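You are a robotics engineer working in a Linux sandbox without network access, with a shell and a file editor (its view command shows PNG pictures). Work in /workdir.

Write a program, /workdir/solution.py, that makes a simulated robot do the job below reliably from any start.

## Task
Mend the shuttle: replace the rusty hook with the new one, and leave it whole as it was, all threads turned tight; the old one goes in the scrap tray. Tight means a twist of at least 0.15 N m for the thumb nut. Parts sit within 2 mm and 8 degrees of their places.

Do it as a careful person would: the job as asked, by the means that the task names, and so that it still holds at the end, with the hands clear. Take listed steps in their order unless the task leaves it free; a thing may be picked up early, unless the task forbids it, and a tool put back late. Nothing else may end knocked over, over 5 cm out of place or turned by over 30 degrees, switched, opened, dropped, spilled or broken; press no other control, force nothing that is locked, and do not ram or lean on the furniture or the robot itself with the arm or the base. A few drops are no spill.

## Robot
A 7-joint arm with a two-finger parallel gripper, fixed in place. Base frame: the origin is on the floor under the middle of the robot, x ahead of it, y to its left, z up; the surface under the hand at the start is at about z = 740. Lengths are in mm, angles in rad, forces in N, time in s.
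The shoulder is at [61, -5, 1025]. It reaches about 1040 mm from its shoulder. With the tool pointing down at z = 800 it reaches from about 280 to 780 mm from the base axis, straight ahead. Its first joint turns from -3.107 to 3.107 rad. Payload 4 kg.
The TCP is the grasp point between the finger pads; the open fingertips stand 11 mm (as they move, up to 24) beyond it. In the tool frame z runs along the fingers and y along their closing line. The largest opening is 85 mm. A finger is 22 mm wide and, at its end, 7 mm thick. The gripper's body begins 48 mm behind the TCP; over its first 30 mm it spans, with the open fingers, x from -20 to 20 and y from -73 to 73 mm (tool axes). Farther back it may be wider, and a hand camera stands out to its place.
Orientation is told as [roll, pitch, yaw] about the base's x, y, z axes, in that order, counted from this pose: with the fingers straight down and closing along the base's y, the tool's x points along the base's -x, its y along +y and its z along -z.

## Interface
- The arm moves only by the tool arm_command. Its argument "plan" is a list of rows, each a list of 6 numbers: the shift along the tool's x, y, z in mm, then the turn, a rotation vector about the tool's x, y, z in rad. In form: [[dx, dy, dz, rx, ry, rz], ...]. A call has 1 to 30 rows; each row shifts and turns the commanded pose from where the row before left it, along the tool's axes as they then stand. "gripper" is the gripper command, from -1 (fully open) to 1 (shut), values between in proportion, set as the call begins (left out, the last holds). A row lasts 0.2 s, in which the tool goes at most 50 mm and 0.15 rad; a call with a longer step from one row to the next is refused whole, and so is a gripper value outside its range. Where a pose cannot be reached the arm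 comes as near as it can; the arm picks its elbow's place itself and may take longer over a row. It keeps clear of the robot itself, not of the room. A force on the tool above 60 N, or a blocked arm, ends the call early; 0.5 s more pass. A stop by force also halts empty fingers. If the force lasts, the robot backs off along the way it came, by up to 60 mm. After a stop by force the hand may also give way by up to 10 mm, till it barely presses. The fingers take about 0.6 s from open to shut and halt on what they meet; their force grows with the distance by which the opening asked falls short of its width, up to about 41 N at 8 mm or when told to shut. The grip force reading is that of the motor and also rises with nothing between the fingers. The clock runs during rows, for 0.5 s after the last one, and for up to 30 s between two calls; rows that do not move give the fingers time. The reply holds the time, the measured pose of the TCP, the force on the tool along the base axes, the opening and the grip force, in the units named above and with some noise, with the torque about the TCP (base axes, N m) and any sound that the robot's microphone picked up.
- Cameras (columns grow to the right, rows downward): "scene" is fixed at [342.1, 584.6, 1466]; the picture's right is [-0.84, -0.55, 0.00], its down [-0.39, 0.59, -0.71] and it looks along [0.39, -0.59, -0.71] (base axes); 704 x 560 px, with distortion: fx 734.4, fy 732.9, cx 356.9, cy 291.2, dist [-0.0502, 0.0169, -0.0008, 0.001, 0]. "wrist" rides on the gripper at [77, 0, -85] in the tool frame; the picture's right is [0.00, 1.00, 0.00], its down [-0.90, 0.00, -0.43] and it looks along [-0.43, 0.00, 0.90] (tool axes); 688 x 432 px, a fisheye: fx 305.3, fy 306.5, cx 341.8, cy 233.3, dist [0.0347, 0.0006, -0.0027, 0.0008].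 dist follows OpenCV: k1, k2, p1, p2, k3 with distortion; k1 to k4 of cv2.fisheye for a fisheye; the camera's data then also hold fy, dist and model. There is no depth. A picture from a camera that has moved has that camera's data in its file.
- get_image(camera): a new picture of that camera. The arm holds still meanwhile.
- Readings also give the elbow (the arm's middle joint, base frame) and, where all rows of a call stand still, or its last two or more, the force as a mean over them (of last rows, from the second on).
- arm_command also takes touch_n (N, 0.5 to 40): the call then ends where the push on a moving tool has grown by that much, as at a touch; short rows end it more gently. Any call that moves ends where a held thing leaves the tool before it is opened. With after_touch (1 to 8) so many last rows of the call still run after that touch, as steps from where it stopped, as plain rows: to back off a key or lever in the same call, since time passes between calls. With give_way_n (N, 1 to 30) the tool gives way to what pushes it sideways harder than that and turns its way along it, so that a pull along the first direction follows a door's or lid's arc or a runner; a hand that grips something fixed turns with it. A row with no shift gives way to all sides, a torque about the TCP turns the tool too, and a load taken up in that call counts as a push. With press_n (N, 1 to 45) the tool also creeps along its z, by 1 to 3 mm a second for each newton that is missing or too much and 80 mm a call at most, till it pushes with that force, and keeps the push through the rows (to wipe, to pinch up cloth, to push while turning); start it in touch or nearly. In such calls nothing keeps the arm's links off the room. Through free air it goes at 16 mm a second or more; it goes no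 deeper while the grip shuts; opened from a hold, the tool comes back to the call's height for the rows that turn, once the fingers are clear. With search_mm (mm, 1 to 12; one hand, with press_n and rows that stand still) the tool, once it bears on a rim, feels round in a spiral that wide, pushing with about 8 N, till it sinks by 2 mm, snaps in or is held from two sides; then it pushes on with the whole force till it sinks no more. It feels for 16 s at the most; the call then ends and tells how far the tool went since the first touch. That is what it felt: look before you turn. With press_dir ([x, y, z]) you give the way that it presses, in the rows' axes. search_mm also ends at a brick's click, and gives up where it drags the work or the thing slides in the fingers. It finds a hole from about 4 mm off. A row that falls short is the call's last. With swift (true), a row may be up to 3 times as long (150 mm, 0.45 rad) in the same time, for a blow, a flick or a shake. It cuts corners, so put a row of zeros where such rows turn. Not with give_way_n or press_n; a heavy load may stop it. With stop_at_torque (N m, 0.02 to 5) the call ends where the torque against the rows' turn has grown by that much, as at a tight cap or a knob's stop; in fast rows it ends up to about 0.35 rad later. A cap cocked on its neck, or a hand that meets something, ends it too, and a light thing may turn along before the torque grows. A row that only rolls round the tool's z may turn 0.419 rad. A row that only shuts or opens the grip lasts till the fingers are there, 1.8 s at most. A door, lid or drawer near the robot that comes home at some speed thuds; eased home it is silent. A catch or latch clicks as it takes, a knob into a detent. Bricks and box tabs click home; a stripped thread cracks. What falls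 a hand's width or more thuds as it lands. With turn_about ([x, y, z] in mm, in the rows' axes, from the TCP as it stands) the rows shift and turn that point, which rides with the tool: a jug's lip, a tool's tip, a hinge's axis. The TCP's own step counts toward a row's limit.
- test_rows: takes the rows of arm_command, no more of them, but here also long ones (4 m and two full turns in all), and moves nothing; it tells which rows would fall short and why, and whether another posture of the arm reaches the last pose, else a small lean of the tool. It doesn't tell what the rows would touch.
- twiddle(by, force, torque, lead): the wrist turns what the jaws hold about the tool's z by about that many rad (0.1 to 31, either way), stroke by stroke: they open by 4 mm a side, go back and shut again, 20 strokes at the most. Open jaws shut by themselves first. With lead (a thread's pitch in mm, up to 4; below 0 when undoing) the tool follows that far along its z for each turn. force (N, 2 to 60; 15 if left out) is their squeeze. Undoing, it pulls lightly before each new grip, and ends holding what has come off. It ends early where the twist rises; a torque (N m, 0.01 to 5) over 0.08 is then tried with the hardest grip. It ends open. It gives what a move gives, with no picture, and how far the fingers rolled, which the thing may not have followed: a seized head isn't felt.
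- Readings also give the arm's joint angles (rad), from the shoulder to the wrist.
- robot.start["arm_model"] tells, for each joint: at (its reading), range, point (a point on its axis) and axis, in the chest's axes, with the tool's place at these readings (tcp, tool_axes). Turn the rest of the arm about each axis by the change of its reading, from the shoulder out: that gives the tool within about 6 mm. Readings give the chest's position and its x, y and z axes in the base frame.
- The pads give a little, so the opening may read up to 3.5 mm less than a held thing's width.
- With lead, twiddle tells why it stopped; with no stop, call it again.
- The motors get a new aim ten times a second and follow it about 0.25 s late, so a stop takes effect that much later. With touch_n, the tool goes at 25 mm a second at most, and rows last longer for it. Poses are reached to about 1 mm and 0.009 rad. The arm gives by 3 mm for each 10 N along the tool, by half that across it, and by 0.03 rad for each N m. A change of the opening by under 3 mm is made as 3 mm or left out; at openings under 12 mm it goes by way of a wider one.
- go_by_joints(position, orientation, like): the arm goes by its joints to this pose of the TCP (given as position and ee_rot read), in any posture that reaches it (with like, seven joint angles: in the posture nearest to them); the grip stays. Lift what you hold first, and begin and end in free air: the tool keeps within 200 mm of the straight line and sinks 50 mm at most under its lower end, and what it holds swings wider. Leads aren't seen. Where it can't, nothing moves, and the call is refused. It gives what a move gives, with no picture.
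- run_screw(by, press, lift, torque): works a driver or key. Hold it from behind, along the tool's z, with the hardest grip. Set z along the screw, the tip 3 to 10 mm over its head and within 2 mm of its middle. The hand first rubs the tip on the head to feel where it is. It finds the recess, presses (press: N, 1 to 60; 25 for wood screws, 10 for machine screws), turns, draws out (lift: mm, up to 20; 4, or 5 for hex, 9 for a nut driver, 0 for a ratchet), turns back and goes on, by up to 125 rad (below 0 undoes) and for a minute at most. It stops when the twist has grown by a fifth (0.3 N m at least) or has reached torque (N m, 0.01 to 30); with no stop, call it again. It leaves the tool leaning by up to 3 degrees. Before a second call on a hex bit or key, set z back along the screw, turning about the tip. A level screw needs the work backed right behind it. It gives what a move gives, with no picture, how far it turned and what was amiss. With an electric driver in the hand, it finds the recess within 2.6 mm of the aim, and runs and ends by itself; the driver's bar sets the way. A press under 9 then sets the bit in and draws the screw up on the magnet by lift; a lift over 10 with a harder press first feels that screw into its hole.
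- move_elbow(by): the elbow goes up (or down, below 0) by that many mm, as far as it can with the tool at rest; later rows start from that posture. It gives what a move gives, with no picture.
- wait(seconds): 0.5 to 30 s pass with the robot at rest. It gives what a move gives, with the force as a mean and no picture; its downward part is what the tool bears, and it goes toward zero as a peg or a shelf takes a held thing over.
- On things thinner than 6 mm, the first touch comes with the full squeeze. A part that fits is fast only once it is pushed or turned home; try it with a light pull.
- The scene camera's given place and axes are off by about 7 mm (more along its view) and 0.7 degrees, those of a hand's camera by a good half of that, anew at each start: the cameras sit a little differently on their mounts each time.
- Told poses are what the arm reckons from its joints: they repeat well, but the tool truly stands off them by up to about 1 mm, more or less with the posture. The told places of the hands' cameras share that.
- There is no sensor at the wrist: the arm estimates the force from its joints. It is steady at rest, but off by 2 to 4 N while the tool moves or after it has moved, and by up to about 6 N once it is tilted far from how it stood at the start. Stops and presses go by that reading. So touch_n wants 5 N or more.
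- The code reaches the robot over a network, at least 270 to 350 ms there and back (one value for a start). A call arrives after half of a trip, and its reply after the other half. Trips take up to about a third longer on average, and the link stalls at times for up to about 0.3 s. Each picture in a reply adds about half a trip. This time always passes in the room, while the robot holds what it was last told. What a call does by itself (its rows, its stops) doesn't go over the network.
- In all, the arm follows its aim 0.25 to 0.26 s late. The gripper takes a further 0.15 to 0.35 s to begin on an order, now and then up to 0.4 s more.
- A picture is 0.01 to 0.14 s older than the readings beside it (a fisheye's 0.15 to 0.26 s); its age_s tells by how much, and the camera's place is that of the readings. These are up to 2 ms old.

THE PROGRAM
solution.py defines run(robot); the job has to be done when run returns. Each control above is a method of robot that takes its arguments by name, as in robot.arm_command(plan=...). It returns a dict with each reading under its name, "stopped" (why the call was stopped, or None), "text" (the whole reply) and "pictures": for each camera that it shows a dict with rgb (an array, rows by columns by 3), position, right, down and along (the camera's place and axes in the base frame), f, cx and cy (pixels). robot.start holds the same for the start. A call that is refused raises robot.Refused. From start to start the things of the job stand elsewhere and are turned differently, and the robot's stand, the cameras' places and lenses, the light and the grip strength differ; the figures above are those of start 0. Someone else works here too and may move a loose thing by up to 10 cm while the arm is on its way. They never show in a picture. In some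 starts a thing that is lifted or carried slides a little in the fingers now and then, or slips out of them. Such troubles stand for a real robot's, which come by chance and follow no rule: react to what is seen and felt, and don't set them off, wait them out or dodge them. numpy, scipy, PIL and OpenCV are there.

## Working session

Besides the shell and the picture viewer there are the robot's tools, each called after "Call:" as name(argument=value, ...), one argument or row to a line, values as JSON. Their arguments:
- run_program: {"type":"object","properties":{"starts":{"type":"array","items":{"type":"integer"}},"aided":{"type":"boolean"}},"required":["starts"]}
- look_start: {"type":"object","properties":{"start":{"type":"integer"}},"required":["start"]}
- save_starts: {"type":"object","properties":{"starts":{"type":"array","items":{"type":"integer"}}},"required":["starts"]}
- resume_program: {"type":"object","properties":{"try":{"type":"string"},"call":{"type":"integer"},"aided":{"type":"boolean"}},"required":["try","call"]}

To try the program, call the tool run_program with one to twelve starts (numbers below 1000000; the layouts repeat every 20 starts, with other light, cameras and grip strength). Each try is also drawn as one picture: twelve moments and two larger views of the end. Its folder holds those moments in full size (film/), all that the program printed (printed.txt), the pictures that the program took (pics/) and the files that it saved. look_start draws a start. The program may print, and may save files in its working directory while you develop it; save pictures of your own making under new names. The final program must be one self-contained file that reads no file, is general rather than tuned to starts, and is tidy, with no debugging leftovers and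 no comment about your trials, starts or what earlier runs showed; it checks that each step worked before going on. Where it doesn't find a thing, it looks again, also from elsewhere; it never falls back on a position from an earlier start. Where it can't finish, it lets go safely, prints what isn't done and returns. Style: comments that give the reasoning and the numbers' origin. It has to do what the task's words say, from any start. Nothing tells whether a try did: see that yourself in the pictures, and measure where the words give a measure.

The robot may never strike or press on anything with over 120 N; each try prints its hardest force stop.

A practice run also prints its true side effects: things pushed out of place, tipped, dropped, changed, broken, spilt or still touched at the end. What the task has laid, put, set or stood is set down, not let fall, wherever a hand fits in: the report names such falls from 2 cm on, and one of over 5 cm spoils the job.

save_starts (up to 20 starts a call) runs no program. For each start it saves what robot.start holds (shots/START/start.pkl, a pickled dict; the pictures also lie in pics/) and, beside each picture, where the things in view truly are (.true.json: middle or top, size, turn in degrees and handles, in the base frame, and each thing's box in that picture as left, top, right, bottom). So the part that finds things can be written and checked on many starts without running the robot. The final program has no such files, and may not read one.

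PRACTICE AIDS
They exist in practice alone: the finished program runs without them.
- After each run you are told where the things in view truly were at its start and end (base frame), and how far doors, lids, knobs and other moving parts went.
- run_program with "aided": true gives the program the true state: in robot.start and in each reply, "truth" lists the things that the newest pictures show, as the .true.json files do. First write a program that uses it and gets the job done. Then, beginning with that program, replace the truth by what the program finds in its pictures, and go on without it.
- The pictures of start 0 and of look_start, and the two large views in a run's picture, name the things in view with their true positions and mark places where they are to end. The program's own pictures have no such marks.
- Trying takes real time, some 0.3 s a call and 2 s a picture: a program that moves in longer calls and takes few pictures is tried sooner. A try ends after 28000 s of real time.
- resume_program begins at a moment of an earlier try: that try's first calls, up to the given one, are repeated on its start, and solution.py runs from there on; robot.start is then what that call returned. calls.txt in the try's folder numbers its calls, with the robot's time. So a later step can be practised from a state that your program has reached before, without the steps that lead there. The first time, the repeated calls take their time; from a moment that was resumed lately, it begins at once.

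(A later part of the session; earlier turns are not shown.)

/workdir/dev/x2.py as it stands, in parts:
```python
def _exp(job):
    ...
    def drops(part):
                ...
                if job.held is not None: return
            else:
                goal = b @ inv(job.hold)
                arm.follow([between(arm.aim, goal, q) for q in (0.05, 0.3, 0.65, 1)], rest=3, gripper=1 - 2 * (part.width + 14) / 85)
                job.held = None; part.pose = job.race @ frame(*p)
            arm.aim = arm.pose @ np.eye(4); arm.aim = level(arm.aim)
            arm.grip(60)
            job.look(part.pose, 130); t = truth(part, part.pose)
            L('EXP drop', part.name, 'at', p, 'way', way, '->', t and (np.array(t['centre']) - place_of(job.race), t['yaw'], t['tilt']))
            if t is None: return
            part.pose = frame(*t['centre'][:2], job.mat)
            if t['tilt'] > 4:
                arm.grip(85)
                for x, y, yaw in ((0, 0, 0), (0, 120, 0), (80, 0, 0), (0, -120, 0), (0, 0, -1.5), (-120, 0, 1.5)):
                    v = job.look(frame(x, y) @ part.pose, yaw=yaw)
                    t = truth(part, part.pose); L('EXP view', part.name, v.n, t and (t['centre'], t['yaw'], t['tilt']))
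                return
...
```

Call:
run_program(
  starts=[41,42,44,45,47,49,51,52],
  aided=true,
)

```text
start 41: the program ran to its end; ended at 696 s after 350 calls; force stops 0; side effects: none; picture: runs/018_start41/film.png
truly, at the start (base frame, mm): new hook middle [604.0, -195.0, 770.0], turned -90.0 degrees; race cover middle [608.0, -45.0, 792.0], turned -90.0 degrees; bobbin holder middle [615.0, -45.0, 793.0], turned -90.0 degrees; thumb nut middle [608.0, 5.0, 797.0], turned -90.0 degrees; thumb nut middle [608.0, -95.0, 797.0], turned -90.0 degrees; rusty hook middle [612.0, -45.0, 788.0], turned -90.0 degrees; scrap top [610.0, 180.0, 757.0], turned -90.0 degrees; shuttle race middle [608.0, -45.0, 776.0], turned -90.0 degrees; shuttle repair board middle [670.0, -45.0, 750.0], turned -90.0 degrees; scrap tray middle [610.0, 180.0, 764.0], turned -90.0 degrees
truly, at the end (base frame, mm): new hook middle [686.0, -47.0, 768.0], turned -94.0 degrees; shuttle bobbin middle [492.0, -35.0, 746.0], turned -110.0 degrees; race cover middle [557.0, -36.0, 776.0], turned -90.0 degrees; bobbin holder middle [467.0, -71.0, 748.0], turned -102.0 degrees; thumb nut middle [603.0, 40.0, 762.0], turned -156.0 degrees; thumb nut middle [625.0, -175.0, 762.0], turned 96.0 degrees; rusty hook middle [673.0, -35.0, 768.0], turned -102.0 degrees; scrap top [610.0, 180.0, 757.0], turned -90.0 degrees; shuttle race middle [608.0, -45.0, 776.0], turned -90.0 degrees; shuttle repair board middle [670.0, -45.0, 750.0], turned -90.0 degrees; scrap tray middle [610.0, 180.0, 764.0], turned -90.0 degrees
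The shuttle is mended.

start 42: the program ran to its end; ended at 690 s after 351 calls; force stops 0; side effects: none; picture: runs/018_start42/film.png
truly, at the start (base frame, mm): new hook middle [654.0, 5.0, 770.0], turned -90.0 degrees; race cover middle [658.0, 155.0, 792.0], turned -90.0 degrees; bobbin holder middle [665.0, 155.0, 793.0], turned -90.0 degrees; thumb nut middle [658.0, 205.0, 797.0], turned -90.0 degrees; thumb nut middle [658.0, 105.0, 797.0], turned -90.0 degrees; rusty hook middle [662.0, 155.0, 788.0], turned -90.0 degrees; scrap top [660.0, 380.0, 757.0], turned -90.0 degrees; shuttle race middle [658.0, 155.0, 776.0], turned -90.0 degrees; shuttle repair board middle [720.0, 155.0, 750.0], turned -90.0 degrees
truly, at the end (base frame, mm): new hook middle [744.0, 165.0, 759.0], turned -82.0 degrees; shuttle bobbin middle [674.0, 162.0, 791.0], turned -90.0 degrees; race cover middle [599.0, 152.0, 771.0], turned -90.0 degrees; bobbin holder middle [503.0, 162.0, 748.0], turned -117.0 degrees; thumb nut middle [656.0, 265.0, 760.0], turned 146.0 degrees; thumb nut middle [656.0, 67.0, 760.0], turned -143.0 degrees; rusty hook middle [663.0, 155.0, 788.0], turned -90.0 degrees; scrap top [660.0, 380.0, 757.0], turned -90.0 degrees; shuttle race middle [658.0, 156.0, 776.0], turned -90.0 degrees; shuttle repair board middle [720.0, 155.0, 750.0], turned -90.0 degrees; scrap tray middle [660.0, 380.0, 764.0], turned -90.0 degrees; shuttle leaflet middle [984.0, 130.0, 873.0], turned -89.0 degrees
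The shuttle is mended.

start 44: the program ran to its end; ended at 815 s after 417 calls; force stops 0; side effects: none; picture: runs/018_start44/film.png
truly, at the start (base frame, mm): new hook middle [654.0, -145.0, 770.0], turned -90.0 degrees; race cover middle [658.0, 5.0, 792.0], turned -90.0 degrees; bobbin holder middle [665.0, 5.0, 793.0], turned -90.0 degrees; thumb nut middle [658.0, 55.0, 797.0], turned -90.0 degrees; thumb nut middle [658.0, -45.0, 797.0], turned -90.0 degrees; rusty hook middle [662.0, 5.0, 788.0], turned -90.0 degrees; scrap top [660.0, 230.0, 757.0], turned -90.0 degrees; shuttle race middle [658.0, 5.0, 776.0], turned -90.0 degrees; shuttle repair board middle [720.0, 5.0, 750.0], turned -90.0 degrees
truly, at the end (base frame, mm): new hook middle [697.0, -5.0, 785.0], turned -99.0 degrees; shuttle bobbin middle [601.0, 126.0, 759.0], turned -99.0 degrees; race cover middle [578.0, 12.0, 760.0], turned -90.0 degrees; bobbin holder middle [502.0, -32.0, 748.0], turned -89.0 degrees; thumb nut middle [657.0, 106.0, 760.0], turned 161.0 degrees; thumb nut middle [654.0, -79.0, 762.0], turned -158.0 degrees; rusty hook middle [604.0, -107.0, 762.0], turned -90.0 degrees; scrap top [660.0, 230.0, 757.0], turned -90.0 degrees; shuttle race middle [658.0, 6.0, 776.0], turned -90.0 degrees; shuttle repair board middle [720.0, 5.0, 750.0], turned -90.0 degrees; scrap tray middle [660.0, 230.0, 764.0], turned -90.0 degrees
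The shuttle is mended.

start 45: the program ran to its end; ended at 685 s after 338 calls; force stops 0; side effects: none; picture: runs/018_start45/film.png
truly, at the start (base frame, mm): new hook middle [604.0, -45.0, 770.0], turned -90.0 degrees; race cover middle [608.0, 105.0, 792.0], turned -90.0 degrees; bobbin holder middle [615.0, 105.0, 793.0], turned -90.0 degrees; thumb nut middle [608.0, 155.0, 797.0], turned -90.0 degrees; thumb nut middle [608.0, 55.0, 797.0], turned -90.0 degrees; rusty hook middle [612.0, 105.0, 788.0], turned -90.0 degrees; scrap top [610.0, 330.0, 757.0], turned -90.0 degrees
truly, at the end (base frame, mm): new hook middle [685.0, 108.0, 772.0], turned -85.0 degrees; shuttle bobbin middle [548.0, 89.0, 764.0], turned -102.0 degrees; race cover middle [511.0, 105.0, 757.0], turned -110.0 degrees; bobbin holder middle [551.0, 66.0, 764.0], turned -92.0 degrees; thumb nut middle [604.0, 225.0, 760.0], turned 27.0 degrees; thumb nut middle [711.0, -12.0, 760.0], turned -73.0 degrees; rusty hook middle [670.0, 105.0, 769.0], turned -90.0 degrees; scrap top [610.0, 330.0, 757.0], turned -90.0 degrees; shuttle race middle [608.0, 105.0, 776.0], turned -90.0 degrees; shuttle repair board middle [670.0, 105.0, 750.0], turned -90.0 degrees; scrap tray middle [610.0, 330.0, 764.0], turned -90.0 degrees; shuttle leaflet middle [930.0, 105.0, 873.0], turned -90.0 degrees
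The shuttle is mended.

start 47: the program ran to its end; ended at 823 s after 437 calls; force stops 0; side effects: none; picture: runs/018_start47/film.png
truly, at the start (base frame, mm): new hook middle [604.0, -195.0, 770.0], turned -90.0 degrees; race cover middle [608.0, -45.0, 792.0], turned -90.0 degrees; bobbin holder middle [615.0, -45.0, 793.0], turned -90.0 degrees; thumb nut middle [608.0, 5.0, 797.0], turned -90.0 degrees; thumb nut middle [608.0, -95.0, 797.0], turned -90.0 degrees; rusty hook middle [612.0, -45.0, 788.0], turned -90.0 degrees; scrap top [610.0, 180.0, 757.0], turned -90.0 degrees; scrap tray middle [610.0, 180.0, 764.0], turned -90.0 degrees
truly, at the end (base frame, mm): new hook middle [668.0, -34.0, 770.0], turned -115.0 degrees; shuttle bobbin middle [569.0, -46.0, 773.0], turned -88.0 degrees; race cover middle [529.0, -51.0, 760.0], turned -97.0 degrees; bobbin holder middle [582.0, -85.0, 780.0], turned -86.0 degrees; thumb nut middle [601.0, 39.0, 762.0], turned -159.0 degrees; thumb nut middle [690.0, -186.0, 760.0], turned 14.0 degrees; rusty hook middle [529.0, -51.0, 768.0], turned -152.0 degrees; scrap top [610.0, 180.0, 757.0], turned -90.0 degrees; shuttle race middle [608.0, -45.0, 776.0], turned -90.0 degrees; shuttle repair board middle [670.0, -45.0, 750.0], turned -90.0 degrees; scrap tray middle [610.0, 180.0, 764.0], turned -90.0 degrees
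The shuttle is mended.

start 49: the program ran to its end; ended at 782 s after 386 calls; force stops 0; side effects: none; picture: runs/018_start49/film.png
truly, at the start (base frame, mm): new hook middle [604.0, -95.0, 770.0], turned -90.0 degrees; race cover middle [608.0, 55.0, 792.0], turned -90.0 degrees; bobbin holder middle [615.0, 55.0, 793.0], turned -90.0 degrees; thumb nut middle [608.0, 105.0, 797.0], turned -90.0 degrees; thumb nut middle [608.0, 5.0, 797.0], turned -90.0 degrees; rusty hook middle [612.0, 55.0, 788.0], turned -90.0 degrees; scrap top [610.0, 280.0, 757.0], turned -90.0 degrees; scrap tray middle [610.0, 280.0, 764.0], turned -90.0 degrees
truly, at the end (base frame, mm): new hook middle [691.0, 55.0, 767.0], turned -90.0 degrees; shuttle bobbin middle [282.0, -371.0, 750.0], turned -121.0 degrees; race cover middle [547.0, 62.0, 771.0], turned -91.0 degrees; bobbin holder middle [497.0, 38.0, 748.0], turned -85.0 degrees; thumb nut middle [610.0, 179.0, 760.0], turned 160.0 degrees; thumb nut middle [665.0, -91.0, 760.0], turned 156.0 degrees; rusty hook middle [670.0, 55.0, 769.0], turned -90.0 degrees; scrap top [610.0, 280.0, 757.0], turned -90.0 degrees; shuttle race middle [608.0, 55.0, 776.0], turned -90.0 degrees; shuttle repair board middle [670.0, 55.0, 750.0], turned -90.0 degrees; scrap tray middle [610.0, 280.0, 764.0], turned -90.0 degrees; shuttle leaflet middle [933.0, 52.0, 873.0], turned -91.0 degrees
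The shuttle is mended.

start 51: the program ran to its end; ended at 858 s after 458 calls; force stops 0; side effects: none; picture: runs/018_start51/film.png
truly, at the start (base frame, mm): new hook middle [654.0, -145.0, 770.0], turned -90.0 degrees; race cover middle [658.0, 5.0, 792.0], turned -90.0 degrees; bobbin holder middle [665.0, 5.0, 793.0], turned -90.0 degrees; thumb nut middle [658.0, 55.0, 797.0], turned -90.0 degrees; thumb nut middle [658.0, -45.0, 797.0], turned -90.0 degrees; rusty hook middle [662.0, 5.0, 788.0], turned -90.0 degrees; scrap top [660.0, 230.0, 757.0], turned -90.0 degrees; scrap tray middle [660.0, 230.0, 764.0], turned -90.0 degrees
truly, at the end (base frame, mm): new hook middle [741.0, 3.0, 759.0], turned -88.0 degrees; shuttle bobbin middle [600.0, 125.0, 759.0], turned -116.0 degrees; race cover middle [598.0, 18.0, 776.0], turned -96.0 degrees; bobbin holder middle [594.0, -34.0, 763.0], turned -97.0 degrees; thumb nut middle [664.0, 93.0, 765.0], turned 180.0 degrees; thumb nut middle [650.0, -82.0, 762.0], turned -152.0 degrees; rusty hook middle [596.0, 17.0, 779.0], turned -100.0 degrees; scrap top [660.0, 230.0, 757.0], turned -90.0 degrees; shuttle race middle [658.0, 5.0, 776.0], turned -90.0 degrees; shuttle repair board middle [720.0, 5.0, 750.0], turned -90.0 degrees; scrap tray middle [660.0, 230.0, 764.0], turned -90.0 degrees
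The shuttle is mended.

start 52: the program ran to its end; ended at 672 s after 332 calls; force stops 0; side effects: none; picture: runs/018_start52/film.png
truly, at the start (base frame, mm): new hook middle [604.0, -95.0, 770.0], turned -90.0 degrees; race cover middle [608.0, 55.0, 792.0], turned -90.0 degrees; bobbin holder middle [615.0, 55.0, 793.0], turned -90.0 degrees; thumb nut middle [608.0, 105.0, 797.0], turned -90.0 degrees; thumb nut middle [608.0, 5.0, 797.0], turned -90.0 degrees; rusty hook middle [612.0, 55.0, 788.0], turned -90.0 degrees; scrap top [610.0, 280.0, 757.0], turned -90.0 degrees; shuttle race middle [608.0, 55.0, 776.0], turned -90.0 degrees; shuttle repair board middle [670.0, 55.0, 750.0], turned -90.0 degrees; scrap tray middle [610.0, 280.0, 764.0], turned -90.0 degrees; shuttle leaflet middle [934.0, 67.0, 873.0], turned -90.0 degrees
truly, at the end (base frame, mm): new hook middle [691.0, 69.0, 759.0], turned -74.0 degrees; shuttle bobbin middle [425.0, 65.0, 746.0], turned 31.0 degrees; race cover middle [546.0, 63.0, 770.0], turned -88.0 degrees; bobbin holder middle [478.0, 4.0, 748.0], turned -76.0 degrees; thumb nut middle [606.0, 140.0, 762.0], turned -159.0 degrees; thumb nut middle [624.0, -75.0, 762.0], turned -147.0 degrees; rusty hook middle [545.0, 61.0, 775.0], turned -96.0 degrees; scrap top [610.0, 280.0, 757.0], turned -90.0 degrees; shuttle race middle [608.0, 55.0, 776.0], turned -90.0 degrees; shuttle repair board middle [670.0, 55.0, 750.0], turned -90.0 degrees; scrap tray middle [610.0, 280.0, 764.0], turned -90.0 degrees; shuttle leaflet middle [934.0, 67.0, 873.0], turned -90.0 degrees
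The shuttle is mended.
```

```bash
cd /workdir; grep -h "EXP drop\|EXP natural\|EXP cannot" runs/018_*/log.txt | sed -e 's/EXP drop //' -e 's/array(//' | sort | awk '{$1=$1};1' | cut -c1-120; grep -c "left the tool" runs/018_*/log.txt
```

```text
EXP cannot take bobbin not seen
EXP cannot take bobbin the bobbin could not be gripped
EXP cannot take race cover the race cover could not be gripped
EXP cannot take race cover the race cover could not be gripped
EXP cannot take race cover the race cover could not be gripped
EXP cannot take rusty hook not seen
EXP cannot take thumb nut the thumb nut could not be gripped
EXP natural the new hook slipped from the fingers
bobbin at [-28.46 -1.29] way [1 0] -> ([-38.95, -0.82, 20.18]), -88.0, 0)
bobbin at [-30.06 3.98] way [-1 0] -> ([-20.56, 4.43, 38.68]), -116.0, 0)
bobbin at [-32.26 -1.19] way [-1 0] -> ([-22.07, -1.21, 38.18]), -91.0, 0)
bobbin at [-51.12 -10.93] way [-1 0] -> ([-40.56, -10.57, 28.68]), -85.0, 3)
bobbin at [-51.54 8.79] way [1 0] -> ([-115.64, 9.57, -7.42]), -110.0, 180)
bobbin at [-53.56 -6.15] way [1 0] -> ([-134. , 35.86, -6.42]), 135.0, 0)
bobbin at [-53.83 -5.89] way [1 0] -> ([-60.06, -15.89, 11.28]), -102.0, 53)
bobbin at [-56.29 2.33] way [1 0] -> ([-183. , 9.86, -6.42]), 31.0, 180)
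bobbin at [-57.29 -10.33] way [-1 0] -> ([-326.07, -426.21, -2.82]), -121.0, 90)
bobbin at [26.77 5.65] way [1 0] -> ([16.13, 6.95, 38.48]), -90.0, 0)
bobbin at [26.88 -9.57] way [1 0] -> ([17.76, -9.13, 38.18]), -92.0, 0)
bobbin at [29.93 1.34] way [-1 0] -> ([38.93, 1.79, 20.18]), -93.0, 0)
bobbin at [32.91 10.44] way [-1 0] -> ([41.76, 9.87, 20.18]), -99.0, 0)
bobbin at [51.29 0.78] way [1 0] -> ([41.44, 1.43, 20.68]), -88.0, 0)
bobbin at [55.3 -2.62] way [1 0] -> ([44.05, -2.82, 20.18]), -89.0, 0)
bobbin at [59.27 11.96] way [-1 0] -> ([69.76, 11.87, 6.18]), -94.0, 0)
bobbin holder at [-23.74 -19.02] way [-1 0] -> ([ -9.87, -18.05, 45.48]), -86.0, 0)
bobbin holder at [-26.3 -26.87] way [1 0] -> ([-27.95, -27.82, 30.18]), -86.0, 30)
bobbin holder at [-51.51 -14.99] way [1 0] -> ([-111.07, -17.21, -4.82]), -85.0, 180)
bobbin holder at [-57.58 -34.43] way [1 0] -> ([-56.56, -34.57, 11.68]), -90.0, 9)
bobbin holder at [-63.38 -30.32] way [-1 0] -> ([-146.64, -54.43, -5.42]), -74.0, 0)
bobbin holder at [-67.38 -24.89] way [1 0] -> ([-154.87, 6.95, -4.52]), -117.0, 180)
bobbin holder at [-67.87 -24.31] way [-1 0] -> ([-130. , -51.14, -4.42]), -76.0, 180)
bobbin holder at [-68.58 -36.13] way [1 0] -> ([-57.06, -34.89, 11.28]), -89.0, 9)
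bobbin holder at [-69.36 -35.51] way [1 0] -> ([-155.24, -37.13, -4.82]), -89.0, 180)
bobbin holder at [-70.07 -27.87] way [1 0] -> ([-140.64, -26.43, -5.42]), -102.0, 180)
new hook at [ 39.92 -11.51] way [1 0] -> ([ 39.76, -10.13, 32.18]), -99.0, 41)
new hook at [ 59.87 -11.55] way [-1 0] -> ([ 78.05, -11.82, 9.18]), -91.0, 0)
new hook at [28.73 10.42] way [-1 0] -> ([60.05, 11.18, 17.18]), -115.0, 34)
new hook at [31.08 2.47] way [1 0] -> ([22.13, 3.95, 52.48]), -90.0, 0)
new hook at [36.97 9.08] way [-1 0] -> ([83. , 13.86, 6.58]), -74.0, 148)
new hook at [45.31 2.29] way [1 0] -> ([ -20.95, -105.82, 9.18]), -81.0, 0)
new hook at [46.56 3.88] way [1 0] -> ([72.76, 0.87, 9.18]), -95.0, 0)
new hook at [51.75 6.97] way [-1 0] -> ([78.36, -2.43, 14.58]), -94.0, 27)
new hook at [56.97 -4.9 ] way [-1 0] -> ([69.44, -3.57, 9.68]), -90.0, 0)
new hook at [58.76 -3. ] way [1 0] -> ([83.44, -1.57, 6.68]), -88.0, 148)
new hook at [61.37 1.57] way [-1 0] -> ([76.94, 3.11, 19.28]), -85.0, 63)
new hook at [61.78 7.05] way [1 0] -> ([86.13, 9.95, 6.48]), -82.0, 148)
new hook at [69.03 -0.83] way [-1 0] -> ([82.93, -0.21, 14.18]), -90.0, 21)
race cover at [-29.19 10.42] way [1 0] -> ([-50.64, 8.57, 22.58]), -90.0, 37)
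race cover at [-29.9 7.91] way [1 0] -> ([-61.07, 6.79, 18.18]), -91.0, 21)
race cover at [-42.78 6.14] way [1 0] -> ([-51. , 7.86, 23.58]), -90.0, 37)
race cover at [-45.6 -4.13] way [1 0] -> ([-58.87, -3.05, 18.48]), -90.0, 22)
race cover at [-45.89 9.84] way [1 0] -> ([-57.56, 13.43, 24.68]), -93.0, 3)
race cover at [-61.29 -5.69] way [-1 0] -> ([-78.95, -4.82, 7.18]), -97.0, 0)
race cover at [-71.87 6.69] way [1 0] -> ([-79.24, 6.87, 7.18]), -90.0, 0)
race cover at [-75.09 -1.68] way [-1 0] -> ([-97.06, 0.11, 5.28]), -110.0, 22)
rusty hook at [-40.04 3.63] way [1 0] -> ([-61.56, 12.43, 26.68]), -100.0, 41)
rusty hook at [-43.96 -3.57] way [1 0] -> ([-77.95, -5.82, 15.18]), -152.0, 27)
rusty hook at [-52.51 11.4 ] way [1 0] -> ([-58.56, 13.43, 30.68]), -94.0, 2)
rusty hook at [-59.58 -12. ] way [1 0] -> ([-77.95, -10.82, 13.18]), -115.0, 4)
rusty hook at [-60.56 0.8 ] way [-1 0] -> ([-63. , 5.86, 22.58]), -96.0, 39)
rusty hook at [26.07 10.21] way [-1 0] -> ([65.36, 9.57, 14.58]), -101.0, 27)
rusty hook at [31.32 -8.53] way [-1 0] -> ([44.76, -8.13, 23.18]), -90.0, 0)
rusty hook at [36.37 10.4 ] way [1 0] -> ([100.44, 27.43, 9.68]), -112.0, 0)
rusty hook at [56.14 0.27] way [1 0] -> ([62.93, -0.21, 16.18]), -90.0, 30)
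rusty hook at [59.12 6.37] way [-1 0] -> ([73.76, 6.87, 9.18]), -90.0, 0)
rusty hook at [61.97 -8.09] way [-1 0] -> ([76.76, -7.13, 9.18]), -91.0, 0)
rusty hook at [67.51 -0.13] way [1 0] -> ([61.94, 0.11, 16.28]), -90.0, 31)
rusty hook at [70.05 -2.97] way [-1 0] -> ([80.36, -3.43, 8.58]), -91.0, 0)
thumb nut at [ 0.86 -65.31] way [ 0 -1] -> ([ 17.36, -130.43, 8.58]), 97.0, 41)
thumb nut at [ 1.11 -68.61] way [ 0 -1] -> ([ 16. , -131.14, 9.58]), -142.0, 43)
thumb nut at [ 4.55 -63.13] way [ 0 -1] -> ([ 19.94, -163.89, 12.28]), -103.0, 90)
thumb nut at [ 5.41 -63.76] way [ 0 -1] -> ([ 51.05, -102.82, 7.18]), 125.0, 0)
thumb nut at [ 6.16 -64.36] way [0 1] -> ([ 6.93, -72.21, 21.18]), -151.0, 0)
thumb nut at [ 6.2 -68.2] way [ 0 -1] -> ([ 56.93, -146.21, 7.18]), 156.0, 180)
thumb nut at [ 7.63 -67.95] way [ 0 -1] -> ([ 82.05, -140.82, 7.18]), 14.0, 180)
thumb nut at [ -2.71 -83.45] way [ 0 -1] -> ([ -1.87, -88.05, 7.48]), -143.0, 0)
thumb nut at [ -3.11 -85.59] way [0 1] -> ([ -14.64, -104.43, 6.58]), 161.0, 0)
thumb nut at [ -3.94 -70.14] way [0 1] -> ([ -3.24, -84.13, 9.18]), -158.0, 42)
thumb nut at [ -7.16 -64.25] way [0 1] -> ([ -7.56, -85.57, 9.68]), -152.0, 26)
thumb nut at [ 0.85 80.09] way [0 1] -> ([ -0.24, 100.87, 7.18]), 161.0, 180)
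thumb nut at [ 5.17 72.24] way [ 0 -1] -> ([ 6.44, 88.43, 12.68]), 180.0, 90)
thumb nut at [ 6.17 68.92] way [0 1] -> ([ 50.44, 111.43, 7.68]), -161.0, 0)
thumb nut at [-0.4 69.27] way [0 1] -> ([ -0.06, 130.11, 7.28]), -152.0, 0)
thumb nut at [-0.7 69.83] way [ 0 -1] -> ([-0. , 84.86, 9.58]), -158.0, 41)
thumb nut at [-1.67 69.07] way [ 0 -1] -> ([ 1.93, 123.79, 7.18]), 160.0, 180)
thumb nut at [-1.84 80.03] way [ 0 -1] -> ([-0.06, 91.11, 7.28]), 116.0, 0)
thumb nut at [-2.63 80.39] way [ 0 -1] -> ([ -1.56, 102.43, 7.68]), -158.0, 0)
thumb nut at [-2.72 82.84] way [ 0 -1] -> ([-3.06, 95.11, 7.28]), -152.0, 0)
thumb nut at [-3.1 81.83] way [0 1] -> ([ -1.87, 109.95, 7.48]), 146.0, 180)
thumb nut at [-4.23 71.54] way [ 0 -1] -> ([-4.64, 84.57, 8.58]), -156.0, 42)
thumb nut at [-7.6 69.54] way [ 0 -1] -> ([-6.95, 84.18, 9.18]), -159.0, 42)
runs/018_start41/log.txt:0
runs/018_start42/log.txt:0
runs/018_start44/log.txt:0
runs/018_start45/log.txt:0
runs/018_start47/log.txt:1
runs/018_start49/log.txt:0
runs/018_start51/log.txt:0
runs/018_start52/log.txt:0
```

```bash
cd /workdir; ls; ls dev dev/src; wc -l dev/src/*; cat dev/make.py; cat dev/src/a_geom.py dev/src/b_shapes.py
```

```text
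dev
pics
runs
shots
solution.py
start0
dev:
ba.py
ba1.py
base.py
cal011.pk
fix1.npy
harness.py
lg.sh
make.py
mont.py
src
t1.py
t10.py
t2.py
t3.py
t4.py
t5.py
t6.py
t7.py
t8.py
t9.py
tv.py
vis0.py
x1.py
x2.py

dev/src:
a_geom.py
b_shapes.py
c_vision.py
d_arm.py
e_job.py
   83 dev/src/a_geom.py
   71 dev/src/b_shapes.py
  208 dev/src/c_vision.py
  114 dev/src/d_arm.py
  546 dev/src/e_job.py
 1022 total
import sys,glob
# usage: make.py final | make.py [upto=N] [state=path] [extra=file]
src=''.join(open(f).read() for f in sorted(glob.glob('/workdir/dev/src/*.py')))
if sys.argv[1:]!=['final']:
    o=dict(a.split('=') for a in sys.argv[1:])
    src+='\nUPTO = %s\nSTATE = %r\n'%(o.get('upto'), open(o['state'],'rb').read() if 'state' in o else None)
    if 'extra' in o: src+=open(o['extra']).read()
    src+=open('/workdir/dev/harness.py').read()
open('/workdir/solution.py','w').write(src); compile(src,'s','exec'); print(len(src.split('\n')),'lines')
"""Mend the shuttle: strip the race, scrap the rusty hook, fit the new one and rebuild.

Everything is found with the hand camera, by fitting the parts' edges to its pictures.
Lengths are in mm, angles in rad, forces in N. Poses are 4 x 4 matrices in the base frame.
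"""
from dataclasses import dataclass

import cv2
import numpy as np
from numpy.linalg import inv, norm
from scipy.spatial.transform import Rotation


class Trouble(Exception):
    """An attempt at a step has failed."""


# ---------------------------------------------------------------- poses

def frame(x=0.0, y=0.0, z=0.0, yaw=0.0, pitch=0.0, roll=0.0):
    pose = np.eye(4)
    pose[:3, :3] = Rotation.from_euler("xyz", [roll, pitch, yaw]).as_matrix()
    pose[:3, 3] = x, y, z
    return pose


def raised(pose, by):
    return frame(z=by) @ pose


def place_of(pose):
    return pose[:3, 3]


def yaw_of(pose):
    return np.arctan2(pose[1, 0], pose[0, 0])


def tilt_of(pose):
    return np.arccos(np.clip(pose[2, 2], -1, 1))


def level(pose):
    return frame(*place_of(pose), yaw_of(pose))


def apart(a, b):
    """Distance of two poses as seen from above."""
    return norm(a[:2, 3] - b[:2, 3])


def wrap(angle):
    return (angle + np.pi) % (2 * np.pi) - np.pi


def carried(pose, points):
    return points @ pose[:3, :3].T + pose[:3, 3]


def between(a, b, share):
    """The pose that lies this share of the way from a to b."""
    pose = np.eye(4)
    turn = Rotation.from_matrix(a[:3, :3].T @ b[:3, :3]).as_rotvec()
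    pose[:3, :3] = a[:3, :3] @ Rotation.from_rotvec(share * turn).as_matrix()
    pose[:3, 3] = a[:3, 3] + share * (b[:3, 3] - a[:3, 3])
    return pose


# The hand frame used here sits at the TCP, with z up the fingers and x toward the hand camera.
# Unturned, it has the camera on the far side, where the wrist is in the middle of its range.
TO_TOOL = np.array([1.0, -1.0, -1.0])


def hand_pose(reading):
    roll, pitch, yaw = reading["ee_rot"]
    return frame(*reading["position"], yaw, pitch, roll) @ frame(yaw=np.pi)


def tip_length(opening):
    """How far the tips stand beyond the TCP: they swing on 57 mm links, 11 open, 24 shut."""
    return 24.4 - (57.0 - np.sqrt(57.0 ** 2 - (opening / 2 - 5) ** 2))


# ---------------------------------------------------------------- the things' shapes
# Sizes were measured in rectified close-ups. Each thing's frame stands on its foot, on the axis
# of its bore or pin, with x toward the side where the cover has its lugs. An edge is a row of
# points, each with the edge's direction.

def arc(x, y, z, radius, start=0, end=360, gap=1.5):
    count = max(10, int(np.radians(end - start) * radius / gap))
    a = np.radians(start + (np.arange(count) + 0.5) / count * (end - start))
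    return np.c_[x + radius * np.cos(a), y + radius * np.sin(a), 0 * a + z,
                 -np.sin(a), np.cos(a), 0 * a]


def line(start, end, z, gap=1.5):
    start, end = np.array([*start, z], float), np.array([*end, z], float)
    count = max(2, int(norm(end - start) / gap))
    share = (np.arange(count)[:, None] + 0.5) / count
    return np.c_[start + share * (end - start), np.tile((end - start) / norm(end - start), (count, 1))]


def mirrored(*edges):
    """The edges and their images across the x axis."""
    return np.vstack([*edges, np.vstack(edges) * [1, -1, 1, 1, -1, 1]])


def rectangle(x, y, z, corner, gap=1.5):
    return mirrored(line((x, 0), (x, y - corner), z, gap), line((-x, 0), (-x, y - corner), z, gap),
                    line((corner - x, y), (x - corner, y), z, gap))


def lifted(edges, y, z):
    return edges + [0, y, z, 0, 0, 0]


@dataclass
class Shape:
    features: list      # groups of edges; each group has to show for the thing to count as seen
    face: float         # height of the main face
    box: tuple          # half sizes of the ground that it takes up
    yaws: range         # degrees: the turns worth trying in a search

    @property
    def round(self):
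        return len(self.yaws) == 1

    @property
    def edges(self):
        return np.vstack(self.features)


NUT = Shape([arc(0, 0, 14, 11.5), arc(0, 0, 14, 3.2, gap=1)], 14, (12, 12), range(1))
BOBBIN = Shape([arc(0, 0, 12, 10.35), arc(0, 0, 12, 3.2, gap=1)], 12, (10, 10), range(1))
HOLDER_ARM = Shape([mirrored(line((13.5, 2.1), (25, 2.1), 13.6))], 13.6, (25, 2), range(0, 360, 10))
HOLDER = Shape([np.vstack([arc(0, 0, 13.6, 12.35, 20, 340), HOLDER_ARM.edges]),
                rectangle(3.2, 9.2, 15.6, 0.5)], 13.6, (22, 13), range(0, 360, 10))
HOOK = Shape([np.vstack([arc(0, 0, 6.2, 21.55, -90, 95), arc(0, 0, 6.2, 13.4, 100, 265),
                         line((0, -14), (0, -21), 6.2)]),
              np.vstack([arc(17.15 * np.cos(a), 17.15 * np.sin(a), 6.2, 1.35)
                         for a in np.radians([-45, 0, 45])])], 6.2, (22, 22), range(0, 360, 10))
COVER = Shape([mirrored(arc(0, 50, 5, 11.1, 21, 159), line((25.5, 13), (9.8, 54), 5, 3),
                        line((-26.6, 10.4), (-9.8, 54), 5, 3), arc(0, 0, 5, 28.5, 159, 180)),
               np.vstack([arc(0, 0, 5, 17.9, 30, 330, 3), mirrored(arc(0, 50, 5, 3))])], 5, (29, 61), range(0, 360, 5))
TRAY = Shape([rectangle(45, 55, 22, 8, 3), rectangle(42, 52, 22, 6, 3)], 22, (45, 55), range(-90, 90, 5))
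RACE = Shape([rectangle(49.7, 73.8, 15, 7, 3)], 15, (50, 75), range(-90, 90, 3))

# Seats in the race's frame: the recess floor is 26 up, the body's top 32, the studs 50 out.
HOOK_SEAT, TOP_SEAT = frame(z=26), frame(z=32)
NUT_SEATS = frame(0, 50, 37), frame(0, -50, 37)
WHOLE_RACE = Shape([RACE.edges, lifted(NUT.edges, 50, 37), lifted(NUT.edges, -50, 37),
                    arc(0, 0, 45.6, 12.35)], 15, RACE.box, RACE.yaws)
```

```bash
cd /workdir; cat dev/src/c_vision.py dev/src/d_arm.py
```

```text
# ---------------------------------------------------------------- seeing

class Camera:
    """The hand camera's told mounting, and what has been learnt about its error."""

    def __init__(self, reading):
        self.mount = inv(hand_pose(reading)) @ self.told(reading["pictures"]["wrist"])
        self.error = np.zeros(7)    # shift and turn in the hand frame, share of the focal length

    @staticmethod
    def told(picture):
        pose = np.eye(4)
        pose[:3] = np.array([picture[key] for key in ("right", "down", "along", "position")]).T
        return pose

    def true_mount(self):
        mount = frame(0, 0, 0, *self.error[3:6]) @ self.mount
        mount[:3, 3] = place_of(self.mount) + self.error[:3]
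        return mount


class View:
    """One picture of the hand camera."""

    def __init__(self, camera, picture, position, opening):
        self.camera, self.picture = camera, picture
        # The picture's own place is up to 1 mm off the arm's readings, which the moves go by.
        self.hand = camera.told(picture) @ inv(camera.mount)
        self.hand[:3, 3] = position
        rgb = picture["rgb"].astype(np.float32)
        # The root evens out the grain, so that one threshold serves on black and on white.
        self.image = cv2.GaussianBlur(16 * np.sqrt(rgb + 8), (0, 0), 0.7)
        self.clear = self.unhidden(opening)

    def eye(self):
        return self.hand @ self.camera.true_mount()

    def project(self, points):
        eye, lens = self.eye(), self.picture
        ray = (points - eye[:3, 3]) @ eye[:3, :3]
        aside = np.hypot(ray[..., 0], ray[..., 1]) + 1e-9
        angle = np.arctan2(aside, ray[..., 2])
        bent = angle * np.polyval([*lens["dist"][::-1], 1], angle ** 2)
        scale = bent * (1 + self.camera.error[6]) / aside
        return np.stack([lens["cx"] + lens["f"] * scale * ray[..., 0],
                         lens["cy"] + lens["fy"] * scale * ray[..., 1]], -1)

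    def unhidden(self, opening):
        """1 where the picture shows the room: inside the lens's circle and off the fingers."""
        lens = self.picture
        clear = np.zeros(self.image.shape[:2], np.uint8)
        cv2.circle(clear, (int(lens["cx"]), int(lens["cy"])), int(1.08 * lens["f"]), 1, -1)
        clear[:4] = clear[-4:] = clear[:, :4] = clear[:, -4:] = 0
        gap, tip = opening / 2, -tip_length(opening)
        pad = [(0, 2), (7.5, 2), (12.5, 13), (12.5, 45), (0, 45)]
        links = [(0, 38), (30, 43), (58, 90), (-0.6 * gap, 90)]
        for side in (1, -1):
            for outline in (pad, links):
                corners = [(x, side * (gap + y), tip + z) for x in (12, -12) for y, z in outline]
                pixels = self.project(carried(self.hand, np.array(corners)))
                cv2.fillConvexPoly(clear, cv2.convexHull(np.int32(np.round(pixels))), 0)
        return clear.astype(np.float32)

    @staticmethod
    def sample(image, pixels):
        return cv2.remap(image, pixels.astype(np.float32), None, cv2.INTER_CUBIC)

    def shows(self, points):
        return self.sample(self.clear, self.project(points)[None])[0] > 0.9

    def colour(self, points):
        """The median colour at these points."""
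        return np.median(self.sample(self.picture["rgb"], self.project(points)[None])[0], axis=0)

    def trace(self, edges, pose, reach):
        """Look across each edge point for the picture's edge, up to reach pixels away.

        Gives where it is, the direction looked in, how clear it is (0 to 1) and how far off.
        Metal can be lighter or darker than its ground, so only the change of colour counts.
        """
        points = carried(pose, edges[:, :3])
        pixels = self.project(points)
        along = self.project(carried(pose, edges[:, :3] + 0.2 * edges[:, 3:])) - pixels
        across = along[:, ::-1] * [1, -1] / norm(along, axis=1, keepdims=True)
        steps = np.arange(-reach - 1, reach + 1.01, 0.25)
        profile = self.sample(self.image, pixels[:, None] + steps[:, None] * across[:, None])
        slope = norm(profile[:, 4:] - profile[:, :-4], axis=2)
        before, here, after, steps = slope[:, :-2], slope[:, 1:-1], slope[:, 2:], steps[3:-3]
        merit = here * (here >= before) * (here > after) * np.exp(-0.85 * (steps / reach) ** 2)
        best = np.arange(len(edges)), merit.argmax(axis=1)
        bend = before[best] - 2 * here[best] + after[best] - 1e-9
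        off = steps[best[1]] + 0.25 * np.clip(0.5 * (before[best] - after[best]) / bend, -0.5, 0.5)
        found = pixels + off[:, None] * across
        ends = self.sample(self.image, found[:, None] + [[-0.5], [0.5]] * across[:, None, ::-1] * [1, -1])
        aslant = norm(ends[:, 1] - ends[:, 0], axis=1) / (here[best] + 1e-9)
        # Grain alone gives slopes of up to 4, and an edge that runs another way is another's.
        weight = np.clip((here[best] - 4) / 6, 0, 1) * np.clip(2 - 3 * aslant, 0, 1)
        return found, across, weight * (merit[best] > 0) * self.shows(points), off

    def match(self, shape, pose):
        """The share of a shape that lies on the picture's edges; low if one feature is missing."""
        _, _, weight, off = self.trace(shape.edges, pose, 2.5)
        hits, shown = weight * np.exp(-0.5 * off ** 2), self.shows(carried(pose, shape.edges[:, :3]))
        cuts = np.cumsum([len(edges) for edges in shape.features])[:-1]
        shares = [hit.sum() / seen.sum() for hit, seen in zip(np.split(hits, cuts), np.split(shown, cuts))
                  if seen.mean() > 0.3]
        return min(hits.sum() / max(shown.sum(), 0.45 * len(shown)), 1.6 * min(shares, default=0))

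    def slopes(self, middle, half, cell):
        """Colour slopes along x and y, and what is unhidden, on a level grid round a point."""
        line_of_cells = np.arange(-half, half + 1) * cell
        x, y = np.meshgrid(line_of_cells, line_of_cells, indexing="ij")
        pixels = self.project(np.stack([x, y, 0 * x], -1) + middle)
        flat = self.sample(self.image, pixels)
        clear = cv2.erode(self.sample(self.clear, pixels), np.ones((3, 3))) > 0.9
        return cv2.Sobel(flat, -1, 0, 1) / 8, cv2.Sobel(flat, -1, 1, 0) / 8, clear

    def guesses(self, shape, near, within, yaws, count):
        """The likeliest level poses of a shape at the height of near, by its edges' directions."""
        edges = shape.edges[shape.edges[:, 2] == shape.face]
        size = norm(edges[:, :2], axis=1).max()
        cell = max(0.7, size / 45, (self.eye()[2, 3] - near[2, 3]) / 260)    # about a pixel
        rim, half = int(size / cell) + 1, int(within / cell)
        dx, dy, clear = self.slopes(place_of(near) + [0, 0, shape.face], half + rim, cell)
        # Doubled angles make an edge's two senses alike; strong and faint edges count the same.
        field = np.dstack([(dy * dy - dx * dx).sum(2), -2 * (dx * dy).sum(2)])
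        field *= (clear / ((dx * dx + dy * dy).sum(2) + 25))[..., None]
        best, best_yaw = np.zeros((2, 2 * half + 1, 2 * half + 1), np.float32)
        for yaw in yaws:
            cells = np.int32(np.round(carried(frame(yaw=yaw), edges[:, :3])[:, :2] / cell)) + rim
            doubled = 2 * (np.arctan2(edges[:, 4], edges[:, 3]) + yaw)
            stamp = np.zeros((2 * rim + 1, 2 * rim + 1, 2), np.float32)
            stamp[cells[:, 0], cells[:, 1]] = np.c_[np.cos(doubled), np.sin(doubled)]
            score = cv2.matchTemplate(field, stamp, cv2.TM_CCORR) / len(edges)
            best_yaw[score > best] = yaw
            np.maximum(best, score, out=best)
        for _ in range(count):
            i, j = np.unravel_index(best.argmax(), best.shape)
            if best[i, j] < 0.2:
                return
            yield frame(*place_of(near) + [(i - half) * cell, (j - half) * cell, 0], best_yaw[i, j])
            cv2.circle(best, (int(j), int(i)), 8, 0, -1)


def solve(misfit, numbers, slack, scale):
    """Gauss-Newton steps that play down misfits beyond scale and keep each number near its slack."""
    steps = np.diag(slack)[np.flatnonzero(slack)]
    for _ in range(3):
        errors = misfit(numbers)
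        slopes = np.array([misfit(numbers + 1e-3 * step) - errors for step in steps]) / 1e-3
        weighted = slopes / (1 + (errors / scale) ** 2)
        strayed = steps @ numbers / (steps ** 2).sum(1)
        shares = np.linalg.solve(weighted @ slopes.T + np.eye(len(steps)), weighted @ errors + strayed)
        numbers = numbers - shares @ steps
    return numbers


def settle(views, edges, pose_from, slack, reaches, numbers=None):
    """Find the numbers for which the edges, at pose_from(numbers), lie on those in the views."""
    def misfit(numbers):
        points = carried(pose_from(numbers), edges[:, :3])
        return np.concatenate([weight * ((view.project(points) - found) * across).sum(1)
                               for view, (found, across, weight, _) in zip(views, traces)])

    numbers = np.zeros(len(slack)) if numbers is None else numbers
    for reach in reaches:
        pose = pose_from(numbers)
        traces = [view.trace(edges, pose, reach) for view in views]
        numbers = solve(misfit, numbers, slack, max(0.4, reach / 4))
    return pose_from(numbers)


def fit(views, shape, pose, rise=0.0, tilt=0.0, reaches=(5, 3, 2, 1.5)):
    """Refine a pose. Its height and tilt are free by about rise and tilt."""
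    slack = [5, 5, rise, 0 if shape.round else 0.2, tilt, tilt]
    return settle(views, shape.edges, lambda change: pose @ frame(*change), slack, reaches)


def see_race(view, near, within, turn=90):
    """The whole race's pose, either way round, in a view whose camera may be some 10 mm off."""
    yaws = yaw_of(near) + np.radians(range(-turn, turn, 3))
    poses = [fit([view], WHOLE_RACE, guess, rise=10, reaches=(10, 7, 5, 3, 2))
             for rise in (-14, -7, 0, 7, 14)
             for guess in view.guesses(RACE, raised(near, rise), within, yaws, 3)]
    best = max(poses, key=lambda pose: view.match(WHOLE_RACE, pose), default=None)
    return best if poses and view.match(WHOLE_RACE, best) > 0.25 else None


def calibrate(camera, views, poses):
    """Fit the camera's error and the race's pose to views from all round, each with its own pose.

    With the hand upright the camera's height cannot be told from the race's; it stays as it is.
    """
    def pose_from(numbers):
        camera.error = numbers[4:]
        return poses[0] @ frame(*numbers[:4])

    def misfit(numbers):
        points = carried(pose_from(numbers), marks)
        return np.concatenate([view.project(points) - seen for view, seen in zip(views, pixels)]).ravel()

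    marks = WHOLE_RACE.edges[::8, :3]
    pixels = [view.project(carried(pose, marks)) for view, pose in zip(views, poses)]
    slack = [20, 20, 20, 0.1, 10, 10, 0, 0.02, 0.02, 0.02, 0.01]
    rough = solve(misfit, np.zeros(len(slack)), slack, 20)
    return settle(views, WHOLE_RACE.edges, pose_from, slack, (8, 6, 4, 3, 2, 1.5, 1.5), rough)


# ---------------------------------------------------------------- the arm

STILL = [0.0] * 6
TOUCH = 6.0                                 # the force reading is off by up to 4 N in motion
SHOULDER, WRIST = np.array([60.0, 0.0, 1025.0]), np.array([0.0, 0.0, 318.0])
ARM_LENGTH = 727.0                          # shoulder to wrist is 735 with the elbow straight


def reaches(hand):
    return norm(carried(hand, WRIST) - SHOULDER) < ARM_LENGTH


class Arm:
    """Moves to absolute poses.

    Rows count from the commanded pose, which is not told. It is kept here as aim, and is drawn
    toward the measured pose after each free move, since a stop leaves it somewhat uncertain.
    """

    def __init__(self, robot):
        self.robot = robot
        self.camera = Camera(robot.start)
        self.reading = robot.start
        self.aim, self.free_moves = self.pose, 0

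    @property
    def pose(self):
        return hand_pose(self.reading)

    @property
    def opening(self):
        return self.reading["opening"]

    @property
    def wrist_angle(self):
        return self.reading["joint angles"][6]

    def control(self, name, **arguments):
        """Call a control that leads the hand by itself; gives why it stopped."""
        self.reading = getattr(self.robot, name)(**arguments)
        self.aim, self.free_moves = self.pose, 0
        return self.reading["stopped"]

    def unfold(self, place):
        """Go by the joints to the unturned pose, elbow up and wrist in mid range."""
        bearing = float(np.arctan2(place[1], place[0] - SHOULDER[0]))
        self.control("go_by_joints", position=[float(v) for v in place], orientation=[0, 0, np.pi],
                     like=[bearing, 0.6, 0, 1.3, 0, 1.25, -bearing])
        self.aim, self.free_moves = frame(*place), 3

    def follow(self, poses, rest=0, **options):
        """Make one row of each pose; gives why the arm stopped short, or None."""
        rows = []
        for start, end in zip([self.aim, *poses], poses):
            step = inv(start) @ end
            turn = Rotation.from_matrix(step[:3, :3]).as_rotvec()
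            rows.append([*map(float, place_of(step) * TO_TOOL), *map(float, turn * TO_TOOL)])
        rows += [STILL] * rest
        for first in range(0, len(rows), 30):
            self.reading = self.robot.arm_command(plan=rows[first:first + 30], **options)
            short = self.reading["stopped"] or ("out of reach" in self.reading["text"] and "out of reach")
            if short:
                self.aim, self.free_moves = self.pose, 0
                return short
        self.aim = poses[-1]
        return None

    def path(self, goals, step):
        """Poses along straight lines, within a row's limit of 0.15 rad."""
        poses = []
        for start, end in zip([self.aim, *goals], goals):
            turn = Rotation.from_matrix(start[:3, :3].T @ end[:3, :3]).magnitude()
            count = int(max(norm(place_of(end - start)) / step, turn / 0.14)) + 1
            poses += [between(start, end, (i + 1) / count) for i in range(count)]
        return poses

    def roll(self, angle, rise=0.0):
        """Turn about the fingers' own axis, which may be done by 0.419 rad a row."""
        shares = np.linspace(0, 1, int(abs(angle) / 0.4) + 2)[1:]
        short = self.follow([self.aim @ frame(z=share * rise, yaw=share * angle) for share in shares])
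        if short:
            raise Trouble(f"the wrist did not turn ({short})")

    def move(self, *goals, step=35.0):
        """Go through free air; the wrist takes the long way round where the short one is barred."""
        turn = wrap(yaw_of(goals[-1]) - yaw_of(self.aim))
        if abs(self.wrist_angle + turn) > 3.0:
            self.roll(-self.wrist_angle)
        short = self.follow(self.path(goals, step), rest=2)
        if short:
            raise Trouble(f"the arm did not get there ({short})")
        # The hand rests up to 1 mm off its aim; more than that means the aim is not what it seemed.
        self.free_moves = 1 if norm(place_of(self.aim - self.pose)) > 2 else self.free_moves + 1
        self.aim = between(self.aim, self.pose, 1 / min(self.free_moves, 6))

    def feel(self, goal, step=1.5):
        """Go on till the hand touches something; gives how far it stands above the goal then."""
        self.follow(self.path([goal], step), touch_n=TOUCH)
        return self.pose[2, 3] - goal[2, 3]

    def search(self):
        """Press straight down and feel round for the hole."""
        down = -self.aim[2, :3] * TO_TOOL
        self.control("arm_command", plan=[STILL] * 2, press_n=8, search_mm=4, press_dir=down.tolist())

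    def grip(self, opening):
        command = float(np.clip(1 - 2 * opening / 85, -1, 1))
        self.reading = self.robot.arm_command(plan=[STILL], gripper=command)

    def view(self):
        picture = self.robot.get_image(camera="wrist")["pictures"]["wrist"]
        return View(self.camera, picture, self.reading["position"], self.opening)
```

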